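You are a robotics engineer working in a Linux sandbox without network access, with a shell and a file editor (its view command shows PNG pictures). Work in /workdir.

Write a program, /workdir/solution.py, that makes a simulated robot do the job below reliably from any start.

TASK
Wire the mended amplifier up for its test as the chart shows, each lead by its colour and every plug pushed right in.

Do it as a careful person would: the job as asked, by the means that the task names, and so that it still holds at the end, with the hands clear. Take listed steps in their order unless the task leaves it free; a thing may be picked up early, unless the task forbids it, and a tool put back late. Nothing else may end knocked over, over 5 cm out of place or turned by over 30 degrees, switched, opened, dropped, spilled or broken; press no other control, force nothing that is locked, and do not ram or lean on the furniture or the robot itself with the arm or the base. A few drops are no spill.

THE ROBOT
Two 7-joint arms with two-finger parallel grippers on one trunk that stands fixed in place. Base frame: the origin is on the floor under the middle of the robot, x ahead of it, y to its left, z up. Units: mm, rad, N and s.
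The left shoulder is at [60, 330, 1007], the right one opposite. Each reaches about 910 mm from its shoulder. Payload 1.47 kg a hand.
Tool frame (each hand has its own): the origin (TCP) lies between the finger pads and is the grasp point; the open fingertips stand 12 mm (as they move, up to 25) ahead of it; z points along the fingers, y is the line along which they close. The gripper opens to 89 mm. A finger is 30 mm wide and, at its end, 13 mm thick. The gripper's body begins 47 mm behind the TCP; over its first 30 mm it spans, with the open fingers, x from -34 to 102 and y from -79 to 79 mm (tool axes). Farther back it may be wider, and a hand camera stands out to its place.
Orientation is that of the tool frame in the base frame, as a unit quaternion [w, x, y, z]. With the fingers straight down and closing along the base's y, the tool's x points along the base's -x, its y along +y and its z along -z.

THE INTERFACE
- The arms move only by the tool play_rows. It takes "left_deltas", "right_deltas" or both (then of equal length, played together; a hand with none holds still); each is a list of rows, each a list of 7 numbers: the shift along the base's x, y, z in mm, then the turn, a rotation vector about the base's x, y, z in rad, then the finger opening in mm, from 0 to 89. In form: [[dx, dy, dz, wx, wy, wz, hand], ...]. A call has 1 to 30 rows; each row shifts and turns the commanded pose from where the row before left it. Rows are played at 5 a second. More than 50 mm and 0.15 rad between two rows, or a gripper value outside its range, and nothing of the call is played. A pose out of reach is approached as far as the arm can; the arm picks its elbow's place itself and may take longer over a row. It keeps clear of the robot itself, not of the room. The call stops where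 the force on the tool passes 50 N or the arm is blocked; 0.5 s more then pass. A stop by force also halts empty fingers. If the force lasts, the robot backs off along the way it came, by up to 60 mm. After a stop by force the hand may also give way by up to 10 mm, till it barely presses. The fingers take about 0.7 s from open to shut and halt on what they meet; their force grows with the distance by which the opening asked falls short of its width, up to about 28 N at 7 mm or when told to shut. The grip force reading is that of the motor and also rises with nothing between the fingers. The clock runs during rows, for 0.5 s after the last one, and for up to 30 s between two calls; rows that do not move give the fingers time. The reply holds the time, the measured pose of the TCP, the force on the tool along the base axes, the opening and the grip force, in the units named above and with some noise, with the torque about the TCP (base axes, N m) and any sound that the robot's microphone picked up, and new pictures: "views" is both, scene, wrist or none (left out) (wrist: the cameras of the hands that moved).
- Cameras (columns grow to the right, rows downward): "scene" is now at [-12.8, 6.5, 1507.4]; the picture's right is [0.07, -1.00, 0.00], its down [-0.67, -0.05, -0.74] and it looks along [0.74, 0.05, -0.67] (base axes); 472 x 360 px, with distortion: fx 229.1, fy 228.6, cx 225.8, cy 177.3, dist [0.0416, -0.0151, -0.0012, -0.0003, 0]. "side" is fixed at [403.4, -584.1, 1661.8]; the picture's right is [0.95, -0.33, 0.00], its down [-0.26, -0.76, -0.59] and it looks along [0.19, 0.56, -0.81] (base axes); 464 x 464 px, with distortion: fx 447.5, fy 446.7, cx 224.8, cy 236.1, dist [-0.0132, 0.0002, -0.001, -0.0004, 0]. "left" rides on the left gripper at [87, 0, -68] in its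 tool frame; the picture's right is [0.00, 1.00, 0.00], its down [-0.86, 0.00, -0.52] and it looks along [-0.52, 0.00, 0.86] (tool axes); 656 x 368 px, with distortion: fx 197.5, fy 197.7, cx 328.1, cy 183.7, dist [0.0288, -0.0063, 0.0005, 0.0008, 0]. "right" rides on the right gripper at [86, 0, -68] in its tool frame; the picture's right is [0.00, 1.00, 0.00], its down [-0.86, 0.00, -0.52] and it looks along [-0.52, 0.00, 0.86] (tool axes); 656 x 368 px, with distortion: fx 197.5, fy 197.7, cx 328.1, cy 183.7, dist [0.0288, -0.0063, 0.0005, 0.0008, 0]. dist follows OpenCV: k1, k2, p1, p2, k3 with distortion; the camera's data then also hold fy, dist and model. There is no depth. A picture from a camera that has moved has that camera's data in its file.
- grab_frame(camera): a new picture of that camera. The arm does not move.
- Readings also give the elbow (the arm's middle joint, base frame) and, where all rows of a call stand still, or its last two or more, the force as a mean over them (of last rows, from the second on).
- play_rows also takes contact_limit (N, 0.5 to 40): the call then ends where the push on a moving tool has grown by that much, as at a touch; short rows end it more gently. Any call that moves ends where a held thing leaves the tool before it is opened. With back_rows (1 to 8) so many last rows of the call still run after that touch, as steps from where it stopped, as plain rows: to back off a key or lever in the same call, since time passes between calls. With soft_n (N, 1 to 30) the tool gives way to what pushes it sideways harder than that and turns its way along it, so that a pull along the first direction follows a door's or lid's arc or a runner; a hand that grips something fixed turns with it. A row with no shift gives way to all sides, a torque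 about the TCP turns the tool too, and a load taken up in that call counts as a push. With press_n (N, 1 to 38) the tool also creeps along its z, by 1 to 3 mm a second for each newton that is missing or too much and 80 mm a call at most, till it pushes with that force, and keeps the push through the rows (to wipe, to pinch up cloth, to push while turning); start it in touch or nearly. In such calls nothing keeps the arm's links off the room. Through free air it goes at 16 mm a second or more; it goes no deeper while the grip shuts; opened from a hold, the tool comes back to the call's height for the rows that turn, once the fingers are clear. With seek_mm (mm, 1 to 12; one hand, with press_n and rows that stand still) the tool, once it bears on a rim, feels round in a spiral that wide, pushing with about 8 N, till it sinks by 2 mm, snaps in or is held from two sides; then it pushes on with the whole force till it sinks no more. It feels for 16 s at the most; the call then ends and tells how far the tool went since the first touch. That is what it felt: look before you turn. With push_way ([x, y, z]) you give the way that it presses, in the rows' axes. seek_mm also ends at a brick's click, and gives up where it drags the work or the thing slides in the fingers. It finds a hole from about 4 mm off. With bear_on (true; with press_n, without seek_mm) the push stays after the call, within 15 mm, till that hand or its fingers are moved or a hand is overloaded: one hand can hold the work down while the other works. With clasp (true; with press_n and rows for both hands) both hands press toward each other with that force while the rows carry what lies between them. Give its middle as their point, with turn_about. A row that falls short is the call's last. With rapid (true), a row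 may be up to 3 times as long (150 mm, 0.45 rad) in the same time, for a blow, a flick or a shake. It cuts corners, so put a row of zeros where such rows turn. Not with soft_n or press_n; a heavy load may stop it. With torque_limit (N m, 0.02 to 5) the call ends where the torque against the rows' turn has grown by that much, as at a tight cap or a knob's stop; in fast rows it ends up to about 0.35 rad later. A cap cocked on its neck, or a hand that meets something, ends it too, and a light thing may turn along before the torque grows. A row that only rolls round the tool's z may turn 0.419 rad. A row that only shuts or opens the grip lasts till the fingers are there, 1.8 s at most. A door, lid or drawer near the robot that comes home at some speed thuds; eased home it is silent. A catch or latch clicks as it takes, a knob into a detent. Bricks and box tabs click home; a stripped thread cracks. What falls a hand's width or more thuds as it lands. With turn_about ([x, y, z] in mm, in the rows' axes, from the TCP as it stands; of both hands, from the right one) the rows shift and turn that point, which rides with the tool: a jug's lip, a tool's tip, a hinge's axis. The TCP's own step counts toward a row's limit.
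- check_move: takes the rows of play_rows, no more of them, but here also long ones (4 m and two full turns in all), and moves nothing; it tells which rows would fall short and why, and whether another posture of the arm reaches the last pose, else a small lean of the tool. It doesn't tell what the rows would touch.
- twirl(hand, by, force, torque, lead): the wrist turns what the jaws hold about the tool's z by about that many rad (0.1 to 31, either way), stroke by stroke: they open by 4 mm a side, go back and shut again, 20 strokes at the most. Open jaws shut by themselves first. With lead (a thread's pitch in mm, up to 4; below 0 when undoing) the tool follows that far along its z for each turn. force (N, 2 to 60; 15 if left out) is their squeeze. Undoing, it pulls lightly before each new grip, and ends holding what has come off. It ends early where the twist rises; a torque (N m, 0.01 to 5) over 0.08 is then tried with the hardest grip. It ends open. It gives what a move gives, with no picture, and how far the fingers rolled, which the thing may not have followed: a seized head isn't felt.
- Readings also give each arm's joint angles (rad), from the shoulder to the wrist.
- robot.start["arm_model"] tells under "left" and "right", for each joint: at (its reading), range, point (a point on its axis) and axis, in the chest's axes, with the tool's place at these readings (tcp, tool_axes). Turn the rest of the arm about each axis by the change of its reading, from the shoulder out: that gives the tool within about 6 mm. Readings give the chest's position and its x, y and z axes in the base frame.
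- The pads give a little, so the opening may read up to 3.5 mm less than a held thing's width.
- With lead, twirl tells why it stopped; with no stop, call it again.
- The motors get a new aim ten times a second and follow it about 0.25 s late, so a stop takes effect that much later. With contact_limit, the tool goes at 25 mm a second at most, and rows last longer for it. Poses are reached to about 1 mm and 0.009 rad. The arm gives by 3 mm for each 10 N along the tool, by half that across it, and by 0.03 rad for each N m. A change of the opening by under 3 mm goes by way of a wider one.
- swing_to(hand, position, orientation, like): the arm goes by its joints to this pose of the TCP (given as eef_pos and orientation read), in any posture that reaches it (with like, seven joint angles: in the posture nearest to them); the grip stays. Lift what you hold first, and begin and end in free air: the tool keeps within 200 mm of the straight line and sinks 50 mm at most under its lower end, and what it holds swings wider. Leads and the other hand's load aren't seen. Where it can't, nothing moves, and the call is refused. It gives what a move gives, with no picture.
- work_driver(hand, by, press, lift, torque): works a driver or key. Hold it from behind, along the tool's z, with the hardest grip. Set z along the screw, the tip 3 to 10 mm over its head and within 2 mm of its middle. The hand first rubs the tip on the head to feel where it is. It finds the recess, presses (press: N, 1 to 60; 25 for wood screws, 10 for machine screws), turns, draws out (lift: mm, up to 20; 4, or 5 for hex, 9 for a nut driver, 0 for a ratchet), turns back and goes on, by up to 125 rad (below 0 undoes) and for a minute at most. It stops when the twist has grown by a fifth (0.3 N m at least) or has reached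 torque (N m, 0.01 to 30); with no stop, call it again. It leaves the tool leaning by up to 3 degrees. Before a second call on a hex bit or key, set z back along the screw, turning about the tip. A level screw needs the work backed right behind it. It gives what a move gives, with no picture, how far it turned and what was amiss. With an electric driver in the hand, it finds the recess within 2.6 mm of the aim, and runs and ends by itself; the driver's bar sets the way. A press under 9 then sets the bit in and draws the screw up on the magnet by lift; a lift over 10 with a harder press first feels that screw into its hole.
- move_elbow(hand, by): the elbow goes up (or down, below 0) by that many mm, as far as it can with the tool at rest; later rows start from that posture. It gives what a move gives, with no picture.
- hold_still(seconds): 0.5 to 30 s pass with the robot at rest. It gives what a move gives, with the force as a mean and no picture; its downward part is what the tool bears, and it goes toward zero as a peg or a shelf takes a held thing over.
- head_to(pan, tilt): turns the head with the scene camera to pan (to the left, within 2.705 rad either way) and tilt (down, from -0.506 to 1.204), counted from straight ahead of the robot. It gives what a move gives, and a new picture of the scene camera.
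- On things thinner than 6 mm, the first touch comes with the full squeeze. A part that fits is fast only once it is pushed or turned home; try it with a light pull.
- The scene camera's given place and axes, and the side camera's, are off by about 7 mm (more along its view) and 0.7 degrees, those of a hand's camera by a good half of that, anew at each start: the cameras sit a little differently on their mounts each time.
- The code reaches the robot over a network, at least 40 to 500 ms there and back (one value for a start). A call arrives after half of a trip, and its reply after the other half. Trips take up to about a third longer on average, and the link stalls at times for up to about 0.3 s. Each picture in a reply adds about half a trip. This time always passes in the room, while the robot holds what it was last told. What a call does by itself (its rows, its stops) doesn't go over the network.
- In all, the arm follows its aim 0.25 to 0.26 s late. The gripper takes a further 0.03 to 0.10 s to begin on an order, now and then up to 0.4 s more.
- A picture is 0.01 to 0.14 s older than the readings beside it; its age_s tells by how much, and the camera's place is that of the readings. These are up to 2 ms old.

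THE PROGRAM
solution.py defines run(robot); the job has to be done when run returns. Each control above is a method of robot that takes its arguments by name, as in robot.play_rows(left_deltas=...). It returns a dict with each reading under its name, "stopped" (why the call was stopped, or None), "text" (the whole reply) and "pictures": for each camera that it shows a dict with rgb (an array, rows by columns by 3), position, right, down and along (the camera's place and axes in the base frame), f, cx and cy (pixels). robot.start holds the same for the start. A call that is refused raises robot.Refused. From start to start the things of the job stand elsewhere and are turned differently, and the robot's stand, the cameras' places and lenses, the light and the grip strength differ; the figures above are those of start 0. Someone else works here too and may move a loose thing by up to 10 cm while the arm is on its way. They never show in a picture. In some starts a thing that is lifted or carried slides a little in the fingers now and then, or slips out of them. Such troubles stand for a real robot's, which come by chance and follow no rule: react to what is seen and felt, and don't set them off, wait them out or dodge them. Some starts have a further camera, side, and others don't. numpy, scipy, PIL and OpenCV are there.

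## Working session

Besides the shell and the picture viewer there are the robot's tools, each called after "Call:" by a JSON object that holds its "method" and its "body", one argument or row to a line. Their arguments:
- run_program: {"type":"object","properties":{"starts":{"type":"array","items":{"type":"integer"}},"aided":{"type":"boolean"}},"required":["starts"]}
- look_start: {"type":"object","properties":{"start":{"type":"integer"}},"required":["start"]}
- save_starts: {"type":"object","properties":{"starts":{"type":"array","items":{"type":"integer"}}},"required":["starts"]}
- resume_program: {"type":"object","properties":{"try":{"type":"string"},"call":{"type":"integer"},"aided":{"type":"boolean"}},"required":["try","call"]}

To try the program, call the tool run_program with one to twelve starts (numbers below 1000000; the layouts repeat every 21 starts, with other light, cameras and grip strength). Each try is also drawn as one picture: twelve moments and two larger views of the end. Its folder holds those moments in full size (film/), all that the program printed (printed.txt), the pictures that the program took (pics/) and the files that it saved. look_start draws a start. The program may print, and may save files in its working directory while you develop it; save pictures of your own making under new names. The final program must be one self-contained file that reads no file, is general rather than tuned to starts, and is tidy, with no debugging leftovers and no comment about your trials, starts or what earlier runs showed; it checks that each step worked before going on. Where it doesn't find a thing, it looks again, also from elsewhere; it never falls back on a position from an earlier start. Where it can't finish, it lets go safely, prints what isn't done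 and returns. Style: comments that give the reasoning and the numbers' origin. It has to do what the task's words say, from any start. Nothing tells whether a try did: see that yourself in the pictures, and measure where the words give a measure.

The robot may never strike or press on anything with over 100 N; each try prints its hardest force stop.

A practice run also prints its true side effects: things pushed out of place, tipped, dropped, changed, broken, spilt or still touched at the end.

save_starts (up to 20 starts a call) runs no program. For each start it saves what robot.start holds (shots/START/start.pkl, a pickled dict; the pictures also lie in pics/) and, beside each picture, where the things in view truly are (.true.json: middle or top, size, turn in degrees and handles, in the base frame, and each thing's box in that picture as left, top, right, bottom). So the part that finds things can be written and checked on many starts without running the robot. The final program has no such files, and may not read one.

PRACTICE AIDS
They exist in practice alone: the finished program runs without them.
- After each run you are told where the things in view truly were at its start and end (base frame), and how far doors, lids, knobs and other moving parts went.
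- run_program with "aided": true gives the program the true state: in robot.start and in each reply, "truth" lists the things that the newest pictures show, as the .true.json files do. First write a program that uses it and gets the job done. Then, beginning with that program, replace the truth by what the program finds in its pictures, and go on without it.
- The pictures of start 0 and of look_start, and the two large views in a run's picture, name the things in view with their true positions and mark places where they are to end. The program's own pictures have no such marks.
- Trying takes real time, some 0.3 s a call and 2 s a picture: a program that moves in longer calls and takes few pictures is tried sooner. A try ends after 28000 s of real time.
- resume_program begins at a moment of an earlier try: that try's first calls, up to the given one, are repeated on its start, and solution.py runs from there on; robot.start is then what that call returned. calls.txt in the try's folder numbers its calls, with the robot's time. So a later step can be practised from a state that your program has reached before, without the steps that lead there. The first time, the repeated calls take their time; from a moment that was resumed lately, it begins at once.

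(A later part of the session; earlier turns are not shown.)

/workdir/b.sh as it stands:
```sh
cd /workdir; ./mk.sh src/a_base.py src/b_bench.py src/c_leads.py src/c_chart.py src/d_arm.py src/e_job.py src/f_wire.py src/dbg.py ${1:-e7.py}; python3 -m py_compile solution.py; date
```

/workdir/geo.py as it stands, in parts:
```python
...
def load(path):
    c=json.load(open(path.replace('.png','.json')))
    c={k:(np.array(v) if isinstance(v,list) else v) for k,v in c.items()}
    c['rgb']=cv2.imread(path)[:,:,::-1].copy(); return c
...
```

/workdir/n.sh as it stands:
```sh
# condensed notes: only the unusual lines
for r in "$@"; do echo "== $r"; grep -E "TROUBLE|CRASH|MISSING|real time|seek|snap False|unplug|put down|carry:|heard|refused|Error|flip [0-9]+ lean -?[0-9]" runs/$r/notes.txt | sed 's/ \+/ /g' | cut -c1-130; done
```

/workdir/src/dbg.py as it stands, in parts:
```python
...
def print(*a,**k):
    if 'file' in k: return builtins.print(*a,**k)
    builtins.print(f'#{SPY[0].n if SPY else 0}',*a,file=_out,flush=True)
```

View /workdir/runs/011_start0/film.png

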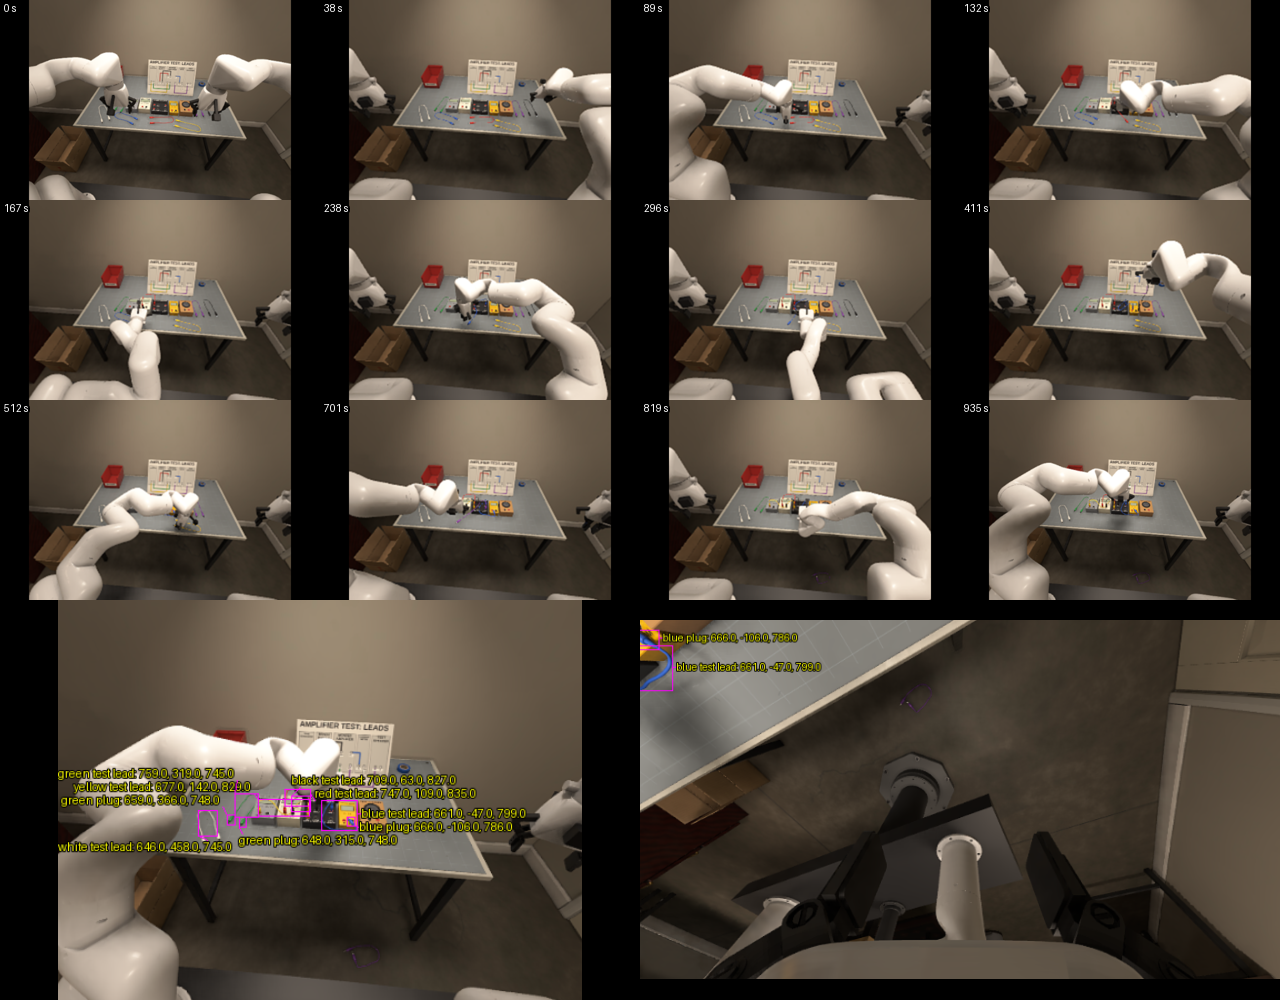

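```bash
cd /workdir; ls runs/011_start0 runs/010_start0 | head -40; sed -n '360,368p' runs/010_start0/calls.txt | cut -c1-150; grep -n "#36[0-9]" runs/010_start0/notes.txt | cut -c1-200; head -5 runs/011_start0/calls.txt | cut -c1-150; diff <(cut -c1-100 runs/010_start0/calls.txt | head -365) <(cut -c1-100 runs/011_start0/calls.txt | head -365) | head -20
```

```text
runs/010_start0:
bench.pkl
calls.log
calls.txt
film
film.png
log.pkl
notes.txt
pics
printed.txt
solution.py

runs/011_start0:
bench.pkl
calls.log
calls.txt
film
film.png
log.pkl
notes.txt
pics
printed.txt
solution.py
360 819.9 s play_rows
361 821.6 s play_rows
362 822.9 s play_rows
363 824.3 s play_rows
364 826.1 s play_rows
365 829.3 s swing_to
366 833.1 s play_rows
367 833.2 s grab_frame
368 836.8 s play_rows
119:#367 purple look [-115.  -30.] [(556,-19,747.5 y-179 d0 s0.97), (565,-195,747.5 y-146 d0 s0.95)]
120:#367    right takes (556,-19,747.5 y-179 d0 s0.97) cost -6 flip 0 lean None
1 3.7 s swing_to
2 5.9 s play_rows
3 6.0 s grab_frame
4 12.6 s play_rows
5 12.7 s grab_frame
4,365c4,365
< 4 12.7 s play_rows
< 5 12.8 s grab_frame
< 6 15.9 s play_rows
< 7 16.1 s grab_frame
< 8 19.1 s play_rows
< 9 19.2 s grab_frame
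< 10 21.4 s play_rows
< 11 24.7 s swing_to
< 12 30.9 s play_rows
< 13 31.0 s grab_frame
< 14 38.1 s play_rows
< 15 38.2 s grab_frame
< 16 41.9 s play_rows
< 17 42.0 s grab_frame
< 18 46.1 s play_rows
< 19 46.2 s grab_frame
< 20 77.5 s play_rows
< 21 81.5 s swing_to
< 22 85.1 s play_rows
```

```bash
cd /workdir; bash b.sh
```

```text
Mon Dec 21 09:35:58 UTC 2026
```

Call:
{"method": "run_program", "body": {
  "starts": [0,2,13,5],
  "aided": true
}}

```text
start 0: the program ran to its end; ended at 912 s after 449 calls; force stops 0; side effects: none; picture: runs/012_start0/film.png
truly, at the start (base frame, mm): red test lead middle [598.0, -33.0, 745.0]; red plug middle [608.0, 77.0, 748.0], turned -172.0 degrees; red plug middle [557.0, 70.0, 748.0], turned -172.0 degrees; black test lead middle [790.0, -398.0, 745.0]; black plug middle [681.0, -382.0, 748.0], turned -85.0 degrees; black plug middle [685.0, -434.0, 748.0], turned -85.0 degrees; yellow test lead middle [552.0, -221.0, 745.0]; yellow plug middle [599.0, -121.0, 748.0], turned 168.0 degrees; yellow plug middle [548.0, -110.0, 748.0], turned 168.0 degrees; green test lead middle [759.0, 319.0, 745.0]; green plug middle [659.0, 366.0, 748.0], turned -102.0 degrees; green plug middle [648.0, 315.0, 748.0], turned -102.0 degrees; blue test lead middle [602.0, 289.0, 745.0]; blue plug middle [539.0, 201.0, 748.0], turned -26.0 degrees; blue plug middle [586.0, 178.0, 748.0], turned -26.0 degrees; white test lead middle [646.0, 458.0, 745.0]
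truly, at the end (base frame, mm): red test lead middle [745.0, 111.0, 826.0]; red plug middle [670.0, 145.0, 804.0], turned -87.0 degrees; red plug middle [715.0, 55.0, 790.0], turned -90.0 degrees; black test lead middle [734.0, 65.0, 826.0]; black plug middle [715.0, 25.0, 790.0], turned -90.0 degrees; black plug middle [670.0, 115.0, 804.0], turned 77.0 degrees; yellow test lead middle [715.0, 144.0, 833.0]; yellow plug middle [670.0, 245.0, 796.0], turned 136.0 degrees; yellow plug middle [670.0, 55.0, 790.0], turned -90.0 degrees; green test lead middle [681.0, 102.0, 855.0]; green plug middle [670.0, 25.0, 790.0], turned -90.0 degrees; green plug middle [670.0, 215.0, 796.0], turned -75.0 degrees; blue test lead middle [718.0, -63.0, 823.0]; blue plug middle [715.0, -35.0, 790.0], turned -89.0 degrees; blue plug middle [670.0, -85.0, 786.0], turned -10.0 degrees; white test lead middle [719.0, -148.0, 830.0]

start 2: the program ran to its end; ended at 926 s after 425 calls; force stops 0; side effects: none; picture: runs/012_start2/film.png
truly, at the start (base frame, mm): red test lead middle [552.0, -85.0, 745.0]; red plug middle [602.0, 13.0, 748.0], turned 167.0 degrees; red plug middle [551.0, 25.0, 748.0], turned 167.0 degrees; black test lead middle [749.0, -503.0, 745.0]; black plug middle [675.0, -420.0, 748.0], turned -125.0 degrees; black plug middle [646.0, -463.0, 748.0], turned -125.0 degrees; yellow test lead middle [583.0, -289.0, 745.0]; yellow plug middle [610.0, -182.0, 748.0], turned 179.0 degrees; yellow plug middle [559.0, -182.0, 748.0], turned 179.0 degrees; green test lead middle [757.0, 326.0, 745.0]; green plug middle [649.0, 353.0, 748.0], turned -91.0 degrees; green plug middle [649.0, 301.0, 748.0], turned -91.0 degrees; blue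 test lead middle [584.0, 226.0, 745.0]; blue plug middle [548.0, 122.0, 748.0], turned -6.0 degrees; blue plug middle [599.0, 117.0, 748.0], turned -6.0 degrees; white test lead middle [718.0, 445.0, 745.0]
truly, at the end (base frame, mm): red test lead middle [743.0, 105.0, 826.0]; red plug middle [670.0, 145.0, 804.0], turned -130.0 degrees; red plug middle [715.0, 55.0, 790.0], turned -90.0 degrees; black test lead middle [711.0, 34.0, 823.0]; black plug middle [715.0, 25.0, 790.0], turned -90.0 degrees; black plug middle [670.0, 115.0, 804.0], turned -68.0 degrees; yellow test lead middle [677.0, 125.0, 844.0]; yellow plug middle [670.0, 245.0, 796.0], turned 135.0 degrees; yellow plug middle [670.0, 55.0, 790.0], turned -90.0 degrees; green test lead middle [686.0, 108.0, 855.0]; green plug middle [670.0, 25.0, 790.0], turned -90.0 degrees; green plug middle [670.0, 215.0, 796.0], turned 89.0 degrees; blue test lead middle [742.0, -58.0, 816.0]; blue plug middle [715.0, -35.0, 790.0], turned -89.0 degrees; blue plug middle [670.0, -85.0, 786.0], turned 3.0 degrees; white test lead middle [685.0, -123.0, 844.0]

start 13: the program ran to its end; ended at 1106 s after 487 calls; force stops 0; side effects: none; picture: runs/012_start13/film.png
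truly, at the start (base frame, mm): red test lead middle [594.0, -38.0, 745.0]; red plug middle [580.0, 71.0, 748.0], turned -159.0 degrees; red plug middle [532.0, 53.0, 748.0], turned -159.0 degrees; black test lead middle [779.0, -448.0, 745.0]; black plug middle [677.0, -406.0, 748.0], turned -99.0 degrees; black plug middle [669.0, -457.0, 748.0], turned -99.0 degrees; yellow test lead middle [540.0, -237.0, 745.0]; yellow plug middle [618.0, -160.0, 748.0], turned 148.0 degrees; yellow plug middle [574.0, -132.0, 748.0], turned 148.0 degrees; green test lead middle [858.0, 323.0, 745.0]; green plug middle [760.0, 375.0, 748.0], turned -105.0 degrees; green plug middle [747.0, 325.0, 748.0], turned -105.0 degrees; blue test lead middle [562.0, 281.0, 745.0]; blue plug middle [537.0, 173.0, 748.0], turned 1.0 degrees; blue plug middle [589.0, 174.0, 748.0], turned 1.0 degrees; white test lead middle [773.0, 422.0, 745.0]
truly, at the end (base frame, mm): red test lead middle [744.0, 116.0, 825.0]; red plug middle [670.0, 145.0, 804.0], turned -93.0 degrees; red plug middle [715.0, 55.0, 790.0], turned -90.0 degrees; black test lead middle [707.0, 34.0, 821.0]; black plug middle [715.0, 25.0, 790.0], turned -89.0 degrees; black plug middle [670.0, 115.0, 804.0], turned -72.0 degrees; yellow test lead middle [710.0, 137.0, 838.0]; yellow plug middle [670.0, 245.0, 796.0], turned 136.0 degrees; yellow plug middle [670.0, 55.0, 790.0], turned -90.0 degrees; green test lead middle [686.0, 106.0, 836.0]; green plug middle [670.0, 215.0, 796.0], turned 92.0 degrees; green plug middle [670.0, 25.0, 791.0], turned -117.0 degrees; blue test lead middle [718.0, -60.0, 823.0]; blue plug middle [715.0, -35.0, 790.0], turned -91.0 degrees; blue plug middle [670.0, -85.0, 786.0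], turned 11.0 degrees; white test lead middle [720.0, -147.0, 830.0]

start 5: the program ran to its end; ended at 1119 s after 431 calls; force stops 0; side effects: none; picture: runs/012_start5/film.png
truly, at the start (base frame, mm): red test lead middle [589.0, -69.0, 745.0]; red plug middle [592.0, 41.0, 748.0], turned -168.0 degrees; red plug middle [541.0, 30.0, 748.0], turned -168.0 degrees; black test lead middle [648.0, -411.0, 745.0]; black plug middle [551.0, -358.0, 748.0], turned -105.0 degrees; black plug middle [537.0, -408.0, 748.0], turned -105.0 degrees; yellow test lead middle [516.0, -258.0, 744.0]; yellow plug middle [598.0, -183.0, 748.0], turned 146.0 degrees; yellow plug middle [555.0, -154.0, 748.0], turned 146.0 degrees; green test lead middle [852.0, 326.0, 745.0]; green plug middle [751.0, 372.0, 748.0], turned -101.0 degrees; green plug middle [741.0, 321.0, 748.0], turned -101.0 degrees; blue test lead middle [565.0, 303.0, 745.0]; blue plug middle [540.0, 195.0, 748.0], turned 15.0 degrees; blue plug middle [591.0, 209.0, 748.0], turned 15.0 degrees; white test lead middle [652.0, 396.0, 745.0]
truly, at the end (base frame, mm): red test lead middle [744.0, 107.0, 824.0]; red plug middle [670.0, 145.0, 804.0], turned -102.0 degrees; red plug middle [715.0, 55.0, 790.0], turned -91.0 degrees; black test lead middle [738.0, 67.0, 832.0]; black plug middle [715.0, 25.0, 790.0], turned -89.0 degrees; black plug middle [670.0, 115.0, 804.0], turned 88.0 degrees; yellow test lead middle [715.0, 143.0, 833.0]; yellow plug middle [670.0, 245.0, 796.0], turned 115.0 degrees; yellow plug middle [670.0, 55.0, 790.0], turned -89.0 degrees; green test lead middle [709.0, 116.0, 844.0]; green plug middle [670.0, 25.0, 790.0], turned -90.0 degrees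; green plug middle [670.0, 215.0, 796.0], turned -25.0 degrees; blue test lead middle [736.0, -94.0, 820.0]; blue plug middle [715.0, -35.0, 790.0], turned -89.0 degrees; blue plug middle [670.0, -85.0, 786.0], turned -87.0 degrees; white test lead middle [721.0, -150.0, 829.0]
```

```bash
cd /workdir; bash n.sh 012_start0 012_start2 012_start13 012_start5; python3 last.py 012_start0 012_start2 012_start13 012_start5; cat last.py t15.py tr.py
```

```text
== 012_start0
#43 seek: [-0.6 0.4 -0.7] True
#97 seek: [-1.2 0.3 0.3] True
#264 push: [0.1 1. 1.3] snap False F [-8.7 -3.6 18.9] w 11.9
#269 push: [-0.3 1. 2.6] snap False F [-1.8 -1.2 2.3] w 11.6
#334 seek: [-0.3 -0. -0.4] False
#335 push: [-0.7 -0. -0.7] snap False F [-4.9 2. 12.3] w 11.6
#340 push: [-0. 0.4 2.1] snap False F [-3.9 1.3 16. ] w 11.5
#360 left takes (587,114,747.4 y118 d0 s0.97) cost 428 flip 0 lean -24
#367 put down 11.183778106482961 (555,159,747.4 y130 d0 s1.00)
#440 seek: [-3.2 0.7 1.1] True
#449 MISSING []
#449 real time 1239
== 012_start2
#44 push: [0.7 0.2 1. ] snap False F [-8.4 4.4 19. ] w 11.8
#49 push: [-1. -0.2 0.4] snap False F [-10.4 5.6 17.5] w 11.5
#59 push: [-0.3 0.4 0.9] snap False F [-10.7 4.9 14.4] w 11.5
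#94 seek: [-2.6 0.2 1.6] True
#207 swing refused
#258 seek: [ 0.4 0.6 -0.1] True
#394 seek: [-2.9 -0.2 -2.4] True
#424 MISSING []
#424 real time 1210
== 012_start13
#66 seek: [-2.3 -0.4 3.9] True
#192 TROUBLE the plug is not where it was seen
#202 TROUBLE the plug is not where it was seen
#212 TROUBLE the plug is not where it was seen
#247 unplug amplifier IN
#253 ['heard: pop']
#266 push: [ 0.7 -0.7 1. ] snap False F [-2.3 0.6 14.9] w 11.6
#271 push: [-0.4 -0.5 3.5] snap False F [-5.1 0.5 19.3] w 11.8
#370 left takes (756,323,747.4 y166 d0 s0.96) cost 468 flip 0 lean -24
#377 put down 28.86609388267101 (630,400,747.4 y148 d0 s1.00)
#478 seek: [-0.1 -0.6 -0.5] True
#487 MISSING []
#487 real time 1401
== 012_start5
#66 seek: [-1.2 -0.2 2.2] True
#98 seek: [-1.9 -0.4 -2.8] True
#155 push: [0.3 0.1 3.3] snap False F [-9. -4.9 16.8] w 11.6
#270 seek: [-1.3 0.3 1. ] True
#294 seek: [-3.4 1.9 6.1] False
#295 push: [-3.7 1.9 5.8] snap False F [-0.6 -0.1 3.1] w 11.6
#310 left takes (761,369,747.4 y169 d0 s0.97) cost 412 flip 0 lean -12
#317 put down 24.137604011970573 (681,459,747.4 y132 d0 s1.00)
#345 seek: [-1.1 -0.2 -1.3] True
#398 seek: [-2.1 -0.1 0.5] True
#422 seek: [-1.3 0.5 -0.9] True
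#431 MISSING []
#431 real time 1378
from off import *
ims=[]
for run in sys.argv[1:]:
    L=pickle.load(open(f'runs/{run}/log.pkl','rb')); n=max(i for i,l in enumerate(L) if l[0]=='grab_frame')
    im=np.array(list(L[n][2]['pictures'].values())[-1]['rgb'],np.uint8)[20:300,110:550]; im=cv2.resize(im,None,fx=1.5,fy=1.5,interpolation=cv2.INTER_CUBIC); cv2.putText(im,f'{run} #{n}',(5,18),0,0.6,(255,255,0),1); ims.append(im)
montage('a',ims,2)
from off import *
import re
np.set_printoptions(precision=0)
for run in sys.argv[1:]:
    L=pickle.load(open(f'runs/{run}/log.pkl','rb')); b=pickle.load(open(f'runs/{run}/bench.pkl','rb'))['origin']; col=None
    N=open(f'runs/{run}/notes.txt').read().split('\n')
    for i,l in enumerate(N):
        m=re.match(r'#(\d+) (\w+) look',l)
        if m: col=m[2]
        m=re.match(r'#(\d+) +trail at (.*)',l)
        if m and col not in('white','purple'):
            n=int(m[1]); out=[]; top=max(range(n+1,n+4),key=lambda k:(round(max(L[k][2].get(h+'_eef_pos',[0,0,0])[2] for h in('left','right'))/20),k))
            for k in (top,top+1,top+2,top+4):
                T=[np.array(t['centre'])-b for t in L[k][2].get('truth',[]) if t['name']==col+' plug']
                if len(T)==2: out.append(min(T,key=lambda c:c[2]))
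            nx=next(x for x in N[i:] if ' look ' in x)
            print(run[9:],col,m[2],*out,re.findall(r'\((\d+),(-?\d+),\S+ (y-?\d+)',nx)[:1])
from off import *
from scipy.spatial.transform import Rotation as Ro
np.set_printoptions(precision=1)
# tr.py run colour from to : truth of the plug nearest to the moving hand
run,col,a,b=sys.argv[1],sys.argv[2],int(sys.argv[3]),int(sys.argv[4])
L=pickle.load(open(f'runs/{run}/log.pkl','rb'))
for n in range(a,b+1):
    name,k,o=L[n]
    if name!='play_rows': continue
    h='left' if 'left_deltas' in k else 'right'; p=np.array(o[h+'_eef_pos']); w,x,y,z=o[h+'_orientation']; R=Ro.from_quat([x,y,z,w]).as_matrix()
    T=[t for t in o.get('truth',[]) if t['name']==col+' plug']
    t=min(T,key=lambda t:np.linalg.norm(np.array(t['centre'])-p),default=None)
    print(n,h[0],p,'F',np.array(o[h+'_force']),'T',o[h+'_wrist_torque'],'w',o[h+'_grip_width'],'q',np.array(o[h+'_joint angles'])[4:],t and (t['centre'],t.get('tilt'),t['foot_top_z']),{a[:4]:b for a,b in k.items() if 'delt' not in a},'SNAP' if 'snap' in o['text'] else '')
```

View /workdir/v/a.png

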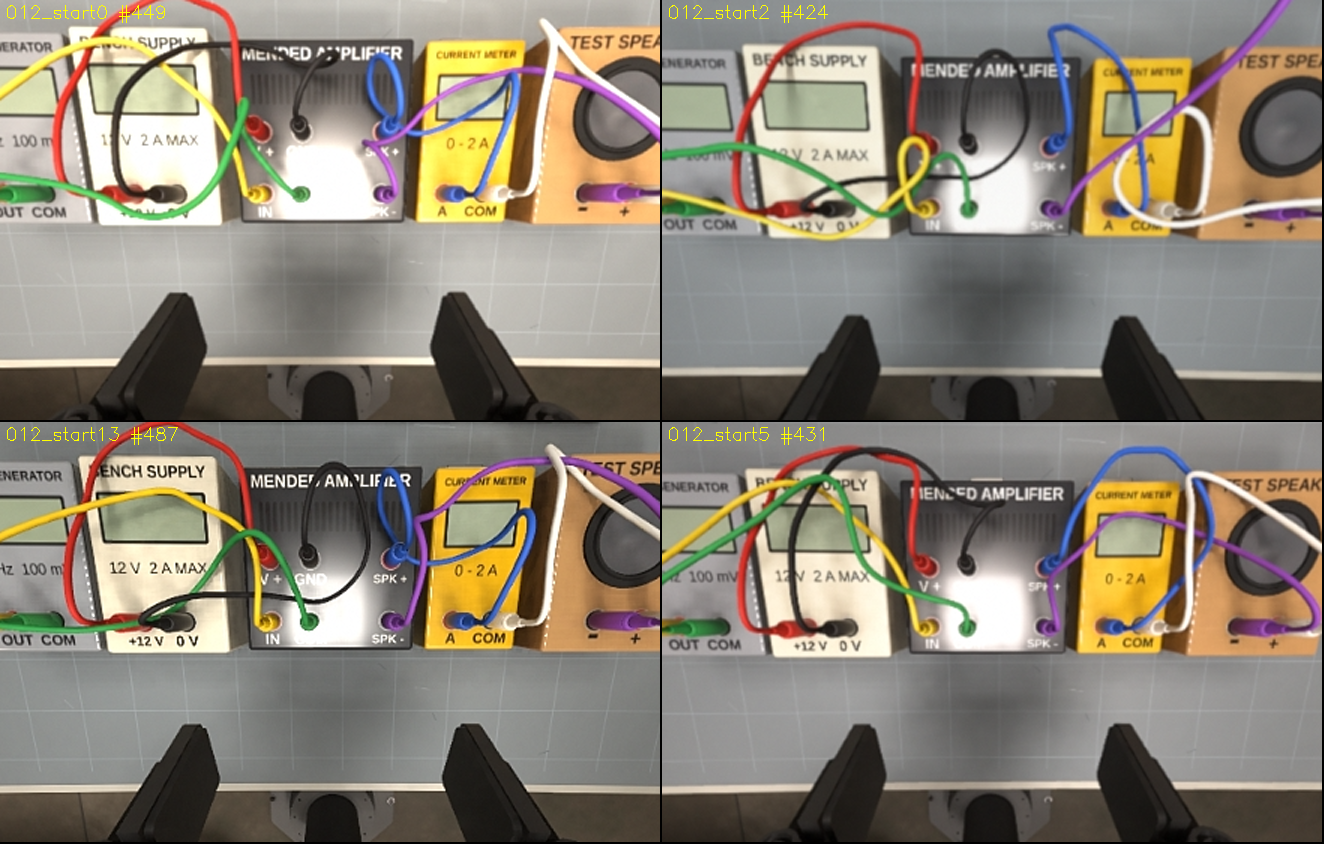

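```bash
cd /workdir; cat > seat.py <<'E'
from off import *
# final true depth of each listed plug against its seat
Z={'amplifier':790,'meter':786,'supply':804,'generator':796,'speaker':802}
for run in sys.argv[1:]:
    L=pickle.load(open(f'runs/{run}/log.pkl','rb')); last={}
    for name,k,o in L:
        for t in o.get('truth',[]):
            if t['name'].endswith('plug'): last.setdefault(t['name'],{})
        T=[t for t in o.get('truth',[]) if t['name'].endswith('plug')]
        for c in {t['name'] for t in T}:
            tt=[t for t in T if t['name']==c]
            if len(tt)==2: last[c]=tt
    print(run,*[f"{c[:3]} "+','.join(f"{t['centre'][2]:.1f}/{t.get('tilt')}" for t in v) for c,v in last.items() if v])
E
python3 seat.py 012_start0 012_start2 012_start13 012_start5; python3 - <<'E'
import pickle
L=pickle.load(open('/workdir/runs/012_start13/log.pkl','rb'))
print([t for t in L[-1][2]['truth'] if 'green' in t['name']]); print([t['name'] for t in L[-1][2]['truth']])
E
sed -n '/#18[0-9] /,/#26[0-9] /p' runs/012_start13/notes.txt | cut -c1-170; python3 t15.py 012_start0 012_start2 012_start13 012_start5
```

```text
012_start0 red 804.0/0,790.0/0 bla 790.0/0,804.0/1 yel 796.0/1,790.0/1 gre 790.0/0,796.0/0 blu 790.0/0,786.0/0
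012_start2 red 804.0/0,790.0/0 bla 790.0/0,804.0/1 yel 796.0/1,790.0/0 gre 790.0/1,796.0/0 blu 790.0/0,786.0/1
012_start13 red 804.0/1,790.0/0 bla 790.0/0,804.0/0 yel 796.0/0,790.0/0 gre 796.0/0,791.0/1 blu 790.0/0,786.0/1
012_start5 red 804.0/1,790.0/0 bla 790.0/0,804.0/1 yel 796.0/0,790.0/0 gre 790.0/1,796.0/0 blu 790.0/0,786.0/0
[{'name': 'green test lead', 'centre': [686.0, 106.0, 836.0], 'corners': [[670.0, 25.0, 834.0], [712.0, 41.0, 858.0], [670.0, 215.0, 826.0], [670.0, 214.0, 835.0]], 'top_z': 859.0}, {'name': 'green plug', 'centre': [670.0, 215.0, 796.0], 'size': [11.0, 11.0, 42.0], 'yaw': 92.0, 'tilt': 0, 'foot_top_z': [775.0, 817.0]}, {'name': 'green plug', 'centre': [670.0, 25.0, 791.0], 'size': [11.0, 11.0, 42.0], 'yaw': -117.0, 'tilt': 1, 'foot_top_z': [770.0, 812.0]}]
['red test lead', 'red plug', 'red plug', 'black test lead', 'black plug', 'black plug', 'yellow test lead', 'yellow plug', 'yellow plug', 'green test lead', 'green plug', 'green plug', 'blue test lead', 'blue plug', 'blue plug', 'white test lead']
#186 yellow look [-100.3 -149.4] [(570,-139,747.4 y58 d0 s0.96), (614,-166,747.4 y58 d0 s0.96)]
#186    left takes (570,-139,747.4 y58 d0 s0.96) cost 13 flip 0 lean None
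#192    measured (570,-139,747.4 y58 d-0 s0.58) low -0.0
#192 TROUBLE the plug is not where it was seen
#196 yellow look [-100.1 -149.3] [(569,-139,747.4 y58 d0 s0.96), (613,-166,747.4 y58 d0 s0.96)]
#196    left takes (569,-139,747.4 y58 d0 s0.96) cost 217 flip 0 lean None
#202    measured (570,-139,747.6 y58 d-0 s0.59) low 0.1
#202 TROUBLE the plug is not where it was seen
#206 yellow look [-100.4 -149.2] [(569,-140,747.4 y58 d0 s0.96), (613,-167,747.4 y58 d0 s0.96)]
#206    left takes (569,-140,747.4 y58 d0 s0.96) cost 417 flip 0 lean None
#212    measured (569,-139,747.1 y58 d-1 s0.59) low -0.4
#212 TROUBLE the plug is not where it was seen
#216 yellow look [-100.7 -150. ] [(569,-140,747.4 y58 d0 s0.97), (613,-167,747.4 y58 d0 s0.96)]
#216    left takes (569,-140,747.4 y58 d0 s0.97) cost 618 flip 0 lean None
#222    measured (569,-139,747.0 y58 d-0 s0.60) low -0.4
#225    take: short 0.6 past 5.0 width 11.3 shoulder [-19.3   0.   24.9] angle 8.0
#225    trail at [-140.  215.    0.]
#238    entry: off [0.3 0.5] left 5.9 F [ 0.  -0.5  3.8]
#239    push: [ 0.3 -0.6  0.9] snap True F [-8.9  2.6 21.1] w 11.3
#247 yellow look [-105.  180.] [(566,208,747.4 y118 d0 s0.96)]
#247    unplug amplifier IN
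#253        ['heard: pop']
#253    trail at [-150.  215.    0.]
#265    entry: off [-0.4 -0.2] left 10.9 F [ 0.2  0.2 -0.3]
0 red [-140.  -65.    0.] [-99. -43.  88.] [-108.  -50.   86.] [-114.  -54.   85.] [-118.  -57.   84.] [('583', '-41', 'y-128')]
0 blue [-150.  125.    0.] [-155.   95.   89.] [-145.  106.   87.] [-139.  113.   86.] [-135.  118.   86.] [('575', '96', 'y125')]
0 black [-150.  185.    0.] [-137.  142.   83.] [-136.  158.   80.] [-135.  168.   79.] [-135.  177.   79.] [('556', '160', 'y123')]
0 yellow [-150.  255.    0.] [-102.  237.   89.] [-113.  244.   87.] [-120.  248.   86.] [-127.  252.   85.] [('553', '235', 'y124')]
0 green [-150.  185.    0.] [-126.  119.   89.] [-105.  139.   86.] [-120.  205.   81.] [-153.  175.   80.] [('587', '114', 'y118')]
2 red [-150. -125.    0.] [-98. -94.  91.] [-111. -105.   88.] [-120. -112.   86.] [-126. -117.   85.] [('585', '-80', 'y-127')]
2 blue [-150.  125.    0.] [-106.  125.   90.] [-117.  125.   89.] [-123.  125.   88.] [-124.  125.   88.] [('568', '108', 'y118')]
2 black [-150.  185.    0.] [-104.  178.   86.] [-115.  177.   85.] [-123.  177.   84.] [-128.  177.   84.] [('575', '161', 'y130')]
2 yellow [-140. -125.    0.] [ -99. -144.   89.] [-108. -134.   87.] [-114. -129.   86.] [-116. -128.   86.] [('557', '-89', 'y-111')]
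2 green [-150.  185.    0.] [-115.  213.   86.] [-121.  200.   85.] [-126.  191.   84.] [-129.  187.   84.] [('546', '167', 'y123')]
13 red [-150.  -85.    0.] [-107.  -66.   89.] [-119.  -73.   87.] [-124.  -76.   86.] [-126.  -77.   86.] [('580', '-49', 'y-126')]
13 blue [-140.  125.    0.] [-98. 136.  89.] [-108.  130.   87.] [-114.  127.   87.] [-114.  126.   86.] [('583', '102', 'y122')]
13 black [-140.  185.    0.] [-97. 185.  85.] [-108.  183.   84.] [-114.  182.   84.] [-117.  182.   83.] [('586', '170', 'y125')]
13 yellow [-140.  215.    0.] [-95. 201.  87.] [-106.  207.   85.] [-112.  210.   84.] [-116.  212.   84.] [('566', '208', 'y118')]
13 yellow [-150.  215.    0.] [-155.  235.   99.] [-148.  225.   98.] [-146.  222.   98.] [-146.  222.   98.] [('535', '218', 'y128')]
13 green [-140.  185.    0.] [-116.  194.   88.] [-119.  190.   87.] [-119.  190.   87.] [-119.  190.   87.] [('578', '172', 'y122')]
5 red [-150. -105.    0.] [-149. -112.   82.] [-140. -105.   82.] [-137. -103.   82.] [-137. -103.   82.] [('585', '-65', 'y-133')]
5 blue [-140.  125.    0.] [-99. 131.  87.] [-109.  123.   86.] [-112.  121.   86.] [-112.  121.   86.] [('587', '72', 'y136')]
5 black [-150.  185.    0.] [-108.  185.   83.] [-119.  182.   82.] [-125.  180.   82.] [-126.  180.   82.] [('555', '152', 'y126')]
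5 yellow [-150.  255.    0.] [-106.  235.   89.] [-118.  247.   87.] [-124.  253.   87.] [-125.  254.   86.] [('563', '238', 'y121')]
5 green [-140.  205.    0.] [-124.  214.   80.] [-124.  207.   80.] [-124.  207.   80.] [-124.  207.   80.] [('570', '191', 'y114')]
```

```bash
cd /workdir; grep -E "^#(18[7-9]|19[0-2]) " runs/012_start13/calls.log | cut -c1-170; cat pics.py; python3 pics.py 012_start13 190 192; grep -n "green" -A6 runs/012_start13/notes.txt | sed -n '8,60p' | cut -c1-150
```

```text
#187 play_ t=440.4 r n=2 p=[ 509.1 -137.7 1000.4] F=[ 0.6 0.6 -0.2] w=88.2 q=[ 0.2 -0.2 0.2 2.2 -0.2 0.8 0.6]
#188 swing t=443.0 r n=0 p=[ 350.6 -459.1 1059.9] F=[-0.8 -0.8 -0.6] w=88.2 q=[-0. -0.6 -0.3 2.3 -0.2 1.4 0.2]
#189 play_ t=448.4 l n=23 p=[552.5 -79.2 857.6] F=[-0.3 -0.5 0.6] w=22.4 q=[ 0.6 0.7 0.1 1.4 -0.1 1.1 -1.4]
#190 grab_ came=left
#191 play_ t=452.5 l n=13 p=[ 549.2 -166.1 828.3] F=[ 0.3 -0.9 0.3] w=22.4 q=[ 0.9 0.7 -0.1 1.7 0.2 0.4 -0.1]
#192 grab_ came=left
from off import *
# pics.py run call...  : pictures by Spy call number
run=sys.argv[1]; L=pickle.load(open(f'runs/{run}/log.pkl','rb')); ims=[]
for a in sys.argv[2:]:
    if a.startswith('@'): run=a[1:]; L=pickle.load(open(f'runs/{run}/log.pkl','rb')); continue
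    n=int(a)
    while not L[n][2].get('pictures'): n+=1
    im=np.array(list(L[n][2]['pictures'].values())[-1]['rgb'],np.uint8).copy(); cv2.putText(im,f'{run} #{n}',(5,18),0,0.6,(255,255,0),1); ims.append(im)
montage('a',ims,2)
--
102:#370 green look [ 86.1 312.3] [(769,373,747.4 y166 d0 s0.97), (756,323,747.4 y166 d0 s0.96)]
103-#370    left takes (756,323,747.4 y166 d0 s0.96) cost 468 flip 0 lean -24
104-#374    measured (755,323,748.1 y166 d0 s0.97) low 0.7
105-#377    take: short 0.2 past 5.4 width 11.9 shoulder [-18.8   0.   17.6] angle -23.6
106-#377    put down 28.86609388267101 (630,400,747.4 y148 d0 s1.00)
107:#385 green look [-40. 390.] [(640,390,747.4 y134 d0 s0.97), (758,379,747.4 y129 d0 s0.96)]
108-#385    left takes (640,390,747.4 y134 d0 s0.97) cost 85 flip 0 lean None
109-#389    measured (640,390,748.1 y134 d0 s0.97) low 0.7
110-#392    take: short 0.3 past 5.3 width 12.0 shoulder [-20.9   0.   24.6] angle 7.9
111-#392    trail at [-140.  185.    0.]
112-#404    entry: off [-1.2 -0.9] left 7.3 F [1.7 0.3 2.4]
113-#405    push: [ 1.1 -0.2 -2.9] snap True F [ 0.4  1.7 10.6] w 12.0
114:#413 green look [-105.  150.] [(578,172,747.4 y122 d0 s0.96)]
115-#413    left takes (578,172,747.4 y122 d0 s0.96) cost -46 flip 0 lean None
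116-#417    measured (577,173,748.4 y122 d0 s0.97) low 0.9
117-#420    take: short 0.5 past 5.2 width 11.5 shoulder [-20.7  -0.   24.7] angle 7.9
118-#420    throw back from [-88.3 155.4  27.2]
119-#425    entry: off [-0.8 -1.1] left 6.0 F [ 2.5 -0.9  4.1]
120-#426    push: [ 0.  -0.3 -1.1] snap True F [-0.5 -1.4 15. ] w 11.5
```

View /workdir/v/a.png

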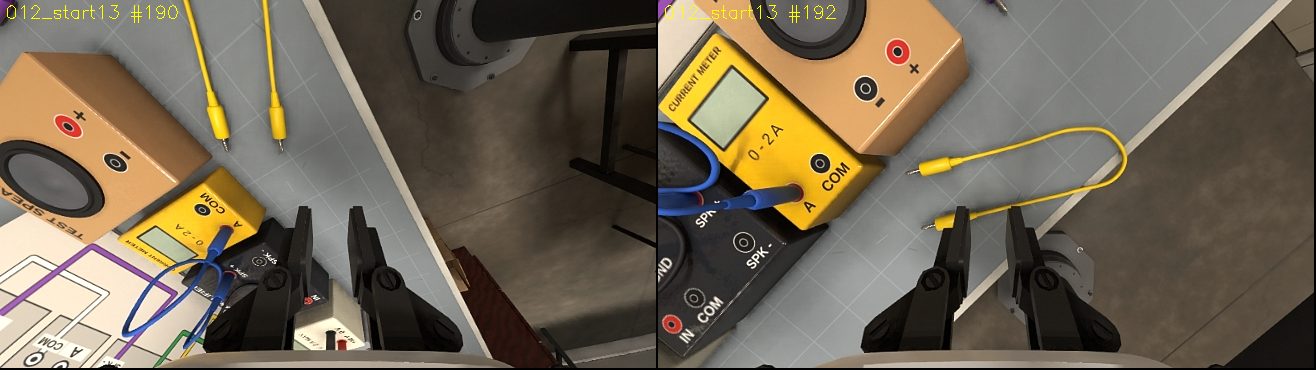

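```bash
cd /workdir; python3 tr.py 012_start13 green 401 411 | cut -c1-210; python3 - <<'E'
import pickle
L=pickle.load(open('/workdir/runs/012_start13/log.pkl','rb')); prev=None
for n,(name,k,o) in enumerate(L):
    if n<400: continue
    T=[t for t in o.get('truth',[]) if t['name']=='green plug' and abs(t['centre'][1]-25)<5]
    if T and (T[0]['centre'],T[0]['foot_top_z'])!=prev: prev=(T[0]['centre'],T[0]['foot_top_z']); print(n,prev,T[0]['tilt'],T[0]['yaw'])
print(L[405][2]['text'])
E
python3 tr.py 012_start0 yellow 262 280 | cut -c1-210
```

```text
401 l [598.1  25.5 830.1] F [ 0.4 -0.9 -0.5] T [0.0, 0.01, 0.03] w 12.0 q [-2.5  1.4  2.6] ([619.0, 25.0, 816.0], 1, [795.0, 837.0]) {} 
402 l [649.7  26.2 830.2] F [-1.3  0.5  0. ] T [0.0, 0.03, -0.02] w 12.0 q [-2.6  1.3  2.5] ([670.0, 26.0, 816.0], 1, [795.0, 837.0]) {} 
403 l [647.6  25.2 829.3] F [0.  0.9 0.2] T [0.01, -0.03, -0.03] w 12.0 q [-2.6  1.3  2.6] ([668.0, 25.0, 815.0], 1, [794.0, 836.0]) {} 
404 l [649.5  24.9 815.3] F [1.7 0.3 2.4] T [-0.01, -0.14, 0.04] w 12.0 q [-2.6  1.3  2.6] ([670.0, 25.0, 801.0], 1, [780.0, 822.0]) {'cont': 5} 
405 l [649.4  25.1 805.1] F [ 0.4  1.7 10.6] T [-0.01, -0.23, 0.06] w 12.0 q [-2.6  1.4  2.6] ([670.0, 25.0, 791.0], 0, [770.0, 812.0]) {'cont': 22} SNAP
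406 l [649.7  25.2 805.3] F [ 4.6 -2.4 -1.2] T [-0.1, -0.17, -0.04] w 12.0 q [-2.6  1.3  2.6] ([670.0, 25.0, 791.0], 1, [770.0, 812.0]) {} 
407 l [649.7  25.4 805.5] F [0.  0.4 1.2] T [-0.03, 0.0, 0.02] w 18.0 q [-2.6  1.3  2.6] ([670.0, 25.0, 791.0], 1, [770.0, 812.0]) {} 
408 l [602.3  24.9 813.5] F [ 0.  -0.1  0.1] T [-0.01, 0.01, -0.02] w 18.0 q [-2.5  1.4  2.6] ([670.0, 25.0, 791.0], 1, [770.0, 812.0]) {} 
409 l [491.9  25.6 843.8] F [-0.6 -0.4 -0.3] T [0.01, 0.03, -0.01] w 18.0 q [-2.3  1.6  2.7] ([670.0, 25.0, 791.0], 1, [770.0, 812.0]) {} 
410 l [491.8  27.  999.8] F [ 0.7  0.4 -0.5] T [-0.01, -0.04, 0.05] w 18.0 q [-2.   1.   2.5] ([670.0, 25.0, 791.0], 1, [770.0, 812.0]) {} 
400 ([514.0, 25.0, 886.0], [864.0, 907.0]) 38 -112.0
401 ([619.0, 25.0, 816.0], [795.0, 837.0]) 1 -117.0
402 ([670.0, 26.0, 816.0], [795.0, 837.0]) 1 -117.0
403 ([668.0, 25.0, 815.0], [794.0, 836.0]) 1 -117.0
404 ([670.0, 25.0, 801.0], [780.0, 822.0]) 1 -117.0
405 ([670.0, 25.0, 791.0], [770.0, 812.0]) 0 -117.0
time_s: 923.3
left_eef_pos: [649.4, 25.1, 805.1]
left_orientation: [0.001, 0.75, 0.001, 0.662]
left_force: [0.4, 1.7, 10.6]
left_wrist_torque: [-0.01, -0.23, 0.06]
left_grip_width: 12.0
left_grasp_force: 27.5
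left_joint angles: [0.122, 0.866, 0.586, 2.0, -2.597, 1.353, 2.581]
left_elbow: [305.6, 266.5, 1165.4]
right_eef_pos: [349.8, -460.1, 1059.9]
right_orientation: [0.0, 0.978, -0.209, 0.001]
right_force: [0.1, -0.1, -0.6]
right_wrist_torque: [0.02, 0.01, -0.01]
right_grip_width: 17.5
right_grasp_force: 0.1
right_joint angles: [-0.03, -0.581, -0.291, 2.278, -0.161, 1.428, 0.168]
right_elbow: [-60.7, -339.7, 1278.7]
left joints allow a turn about the tool's z of: [6.283, -0.873]
chest position: [-0.2, -0.1, 1007.0]
chest axes: [[1.0, 0.0, 0.0002], [0.0, 1.0, 0.0], [-0.0002, 0.0, 1.0]]
head pan, tilt: [0.0, 0.845]
heard: snap
262 r [648.2 -35.3 828. ] F [ 0.   0.3 -1. ] T [0.04, -0.02, 0.02] w 11.9 q [-2.4  1.2  2.7] ([670.0, 55.0, 790.0], 1, [769.0, 811.0]) {} 
263 r [647.8 -34.9 813.6] F [1.  0.  3.4] T [0.0, -0.14, 0.02] w 11.9 q [-2.5  1.2  2.7] ([670.0, 55.0, 790.0], 1, [769.0, 811.0]) {'cont': 5} 
264 r [647.8 -34.9 808.1] F [-8.7 -3.6 18.9] T [-0.1, -0.16, -0.08] w 11.9 q [-2.5  1.2  2.7] ([670.0, 55.0, 790.0], 1, [769.0, 811.0]) {'cont': 22} 
265 r [648.2 -35.1 808.8] F [ 3.  -0.1  0.9] T [0.07, -0.16, 0.01] w 11.9 q [-2.5  1.2  2.7] ([670.0, 55.0, 790.0], 1, [769.0, 811.0]) {} 
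266 r [647.3 -34.1 808.1] F [ 0.  -0.3  0.1] T [0.03, 0.01, -0.02] w 17.7 q [-2.5  1.2  2.7] ([670.0, 55.0, 790.0], 1, [769.0, 811.0]) {} 
267 r [651.7 -34.5 810. ] F [ 0.2  0.1 -0.2] T [-0.02, 0.0, -0.03] w 17.7 q [-2.4  1.1  2.7] ([670.0, 55.0, 790.0], 1, [769.0, 811.0]) {} 
268 r [652.  -34.9 810.5] F [-0.8 -0.6  1. ] T [0.0, -0.02, -0.03] w 11.6 q [-2.4  1.1  2.7] ([670.0, 55.0, 790.0], 1, [769.0, 811.0]) {} 
269 r [651.7 -34.9 810.2] F [-1.8 -1.2  2.3] T [-0.01, -0.06, -0.02] w 11.6 q [-2.4  1.1  2.7] ([670.0, 55.0, 790.0], 1, [769.0, 811.0]) {'cont': 22} 
270 r [652.  -34.8 810.4] F [-0.9 -0.6  2.5] T [0.0, -0.01, -0.01] w 11.6 q [-2.4  1.1  2.7] ([670.0, 55.0, 790.0], 1, [769.0, 811.0]) {} 
271 r [652.2 -35.9 823.1] F [ 0.3  0.6 -0.2] T [0.01, 0.01, -0.01] w 11.6 q [-2.4  1.1  2.7] ([670.0, 55.0, 790.0], 1, [769.0, 811.0]) {} 
272 r [679.4 -36.  823.2] F [-1.6  0.9  2.6] T [0.03, 0.0, 0.02] w 11.6 q [-2.4  1.   2.7] ([670.0, 55.0, 790.0], 1, [769.0, 811.0]) {'cont': 8} 
273 r [634.5 -36.2 823.4] F [-0.2 -0.3 -0.2] T [0.01, -0.01, 0.01] w 11.6 q [-2.4  1.1  2.7] ([670.0, 55.0, 790.0], 1, [769.0, 811.0]) {'cont': 8} 
274 r [634.1  -6.2 823.1] F [ 0.8 -0.9 -0.5] T [0.02, 0.0, 0.0] w 11.6 q [-2.4  1.1  2.6] ([670.0, 55.0, 790.0], 1, [769.0, 811.0]) {'cont': 8} 
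275 r [634.  -66.5 823.5] F [0.2 0.2 0.1] T [-0.02, -0.03, 0.01] w 11.6 q [-2.5  1.1  2.7] ([670.0, 55.0, 790.0], 1, [769.0, 811.0]) {'cont': 8} 
276 r [633.9 -36.4 822.9] F [-0.2 -1.3  1.8] T [0.01, 0.02, -0.01] w 11.6 q [-2.4  1.1  2.7] ([670.0, 55.0, 790.0], 1, [769.0, 811.0]) {'cont': 8} 
277 r [653.3 -36.1 823.2] F [-0.9 -0.1 -0.9] T [0.03, -0.01, 0.0] w 11.6 q [-2.4  1.1  2.7] ([670.0, 55.0, 790.0], 1, [769.0, 811.0]) {'cont': 8} 
278 r [652.4 -34.9 828.5] F [-0.6  0.6 -0.3] T [0.0, -0.02, -0.02] w 11.6 q [-2.4  1.1  2.7] ([670.0, 55.0, 790.0], 1, [769.0, 811.0]) {} 
279 r [652.2 -36.9 828.1] F [-0.1  0.2 -0.1] T [0.02, 0.0, -0.01] w 11.6 q [-2.4  1.1  2.7] ([670.0, 55.0, 790.0], 1, [769.0, 811.0]) {} 
280 r [651.8 -35.3 814. ] F [0.5 2.5 0.8] T [0.08, -0.03, 0.05] w 11.6 q [-2.4  1.1  2.7] ([670.0, 55.0, 790.0], 1, [769.0, 811.0]) {'cont': 5} 
```

```bash
cd /workdir; grep -E "^#(269|264) " runs/012_start0/calls.log | cut -c1-400; grep -E "^#(29[2-9]|30[01]) " runs/012_start5/calls.log | sed 's/q=\[[^]]*\]//' | cut -c1-300; grep -h -o ">>.*" runs/01[02]_start*/calls.log | sed 's/[0-9.]\+/N/g' | sort | uniq -c | sort -rn | head -30 | cut -c1-260
```

```text
#264 play_ cont=22 t=548.8 r n=8 p=[647.8 -34.9 808.1] F=[-8.7 -3.6 18.9] w=11.9 q=[ 0.4 0.8 0.3 2. -2.5 1.2 2.7]
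#269 play_ cont=22 t=556.0 r n=7 p=[651.7 -34.9 810.2] F=[-1.8 -1.2 2.3] w=11.6 q=[ 0.4 0.7 0.3 2. -2.4 1.1 2.7] >> ["stopped in row 7 (right hand): contact's line, as far along as t"]
#292 play_ t=769.0 r n=2 p=[ 648.2 -181.3 828.9] F=[0.3 0.1 0.4] w=12.1 
#293 play_ cont=5 t=771.9 r n=11 p=[ 649.6 -181.3 822.9] F=[ 0.5 -0.7 1. ] w=12.1  >> ["stopped in row 9 (right hand): contact's line, as far along as t"]
#294 play_ pres=16 seek=6 push=[0, 0, -1] t=782.3 r n=2 p=[ 645.4 -178.9 813.2] F=[0.7 0.1 0.8] w=11.6  >> ['the right tool went since the first touch: [-3.8, 2.3, -9.3]', 'stopped in row 2 (right hand): it sank and bears again, or is held from two sides; the commanded pose is now the measured one']
#295 play_ cont=22 t=785.2 r n=9 p=[ 645.1 -178.9 812.9] F=[-0.6 -0.1 3.1] w=11.6  >> ["stopped in row 8 (right hand): contact's line, as far along as t"]
#296 play_ t=786.6 r n=2 p=[ 645.4 -178.9 813.2] F=[-1.3 -0.9 3. ] w=11.6 
#297 play_ t=788.3 r n=2 p=[ 645.9 -179.9 812.9] F=[ 0.1 -2.3 3.6] w=16.8 
#298 play_ t=790.1 r n=4 p=[ 652.8 -179.9 824.8] F=[ 1.3 -0.6 0.1] w=17.8 
#299 play_ t=791.9 r n=2 p=[ 652.8 -180.1 824.8] F=[0.6 0.2 0.1] w=11.7 
#300 play_ cont=22 t=794.9 r n=9 p=[ 652.9 -180. 817.8] F=[-9.2 -3.5 16.1] w=11.7  >> ['heard: snap']
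#301 play_ t=796.4 r n=2 p=[ 653.3 -180. 818. ] F=[-3.3 -2.5 4.7] w=11.7 
    116 >> ["stopped in row N (left hand): contact's line, as far along as th"]
     90 >> ['heard: snap']
     69 >> ["stopped in row N (right hand): contact's line, as far along as t"]
     45 >> ["stopped in row N (left hand): contact's line, as far along as t"]
     24 >> ["stopped in row N (right hand): contact's line, as far along as "]
     12 >> ['right hand out of reach, approached as far as the arm can: row N (row N: the arm is stretched; short by N mm and N rad)']
      7 >> ['the left tool went since the first touch: [-N, -N, -N]', 'heard: snap', 'stopped in row N (left hand): it sank and bears again, or is held from two sides; the commanded pose is now the measured one']
      6 >> ['the right tool went since the first touch: [-N, N, -N]', 'heard: snap', 'stopped in row N (right hand): it sank and bears again, or is held from two sides; the commanded pose is now the measured one']
      5 >> ['the left tool went since the first touch: [-N, N, -N]', 'heard: snap', 'stopped in row N (left hand): it sank and bears again, or is held from two sides; the commanded pose is now the measured one']
      5 >> ['heard: pop']
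      4 >> ['the right tool went since the first touch: [-N, -N, -N]', 'heard: snap', 'stopped in row N (right hand): it sank and bears again, or is held from two sides; the commanded pose is now the measured one']
      3 >> ['the right tool went since the first touch: [-N, N, -N]', 'stopped in row N (right hand): it sank and bears again, or is held from two sides; the commanded pose is now the measured one']
      3 >> ['the right tool went since the first touch: [-N, -N, -N]', 'stopped in row N (right hand): it sank and bears again, or is held from two sides; the commanded pose is now the measured one']
      2 >> ['the left tool went since the first touch: [N, N, -N]', 'stopped in row N (left hand): it sank and bears again, or is held from two sides; the commanded pose is now the measured one']
      2 >> ['the left tool went since the first touch: [-N, N, -N]', 'stopped in row N (left hand): it sank and bears again, or is held from two sides; the commanded pose is now the measured one']
      2 >> ['left hand out of reach, approached as far as the arm can: row N (row N: joint N, N at its end (N is at the shoulder); short by N mm and N rad)']
      1 >> ['the left tool went since the first touch: [-N, -N, -N]', 'stopped in row N (left hand): it sank and bears again, or is held from two sides; the commanded pose is now the measured one']
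      1 >> ['stopped in row N (right hand): the held thing left the tool; the commanded pose is now the measured one']
      1 >> ['left hand out of reach, approached as far as the arm can: row N (row N: the arm is stretched; short by N mm and N rad)']
```

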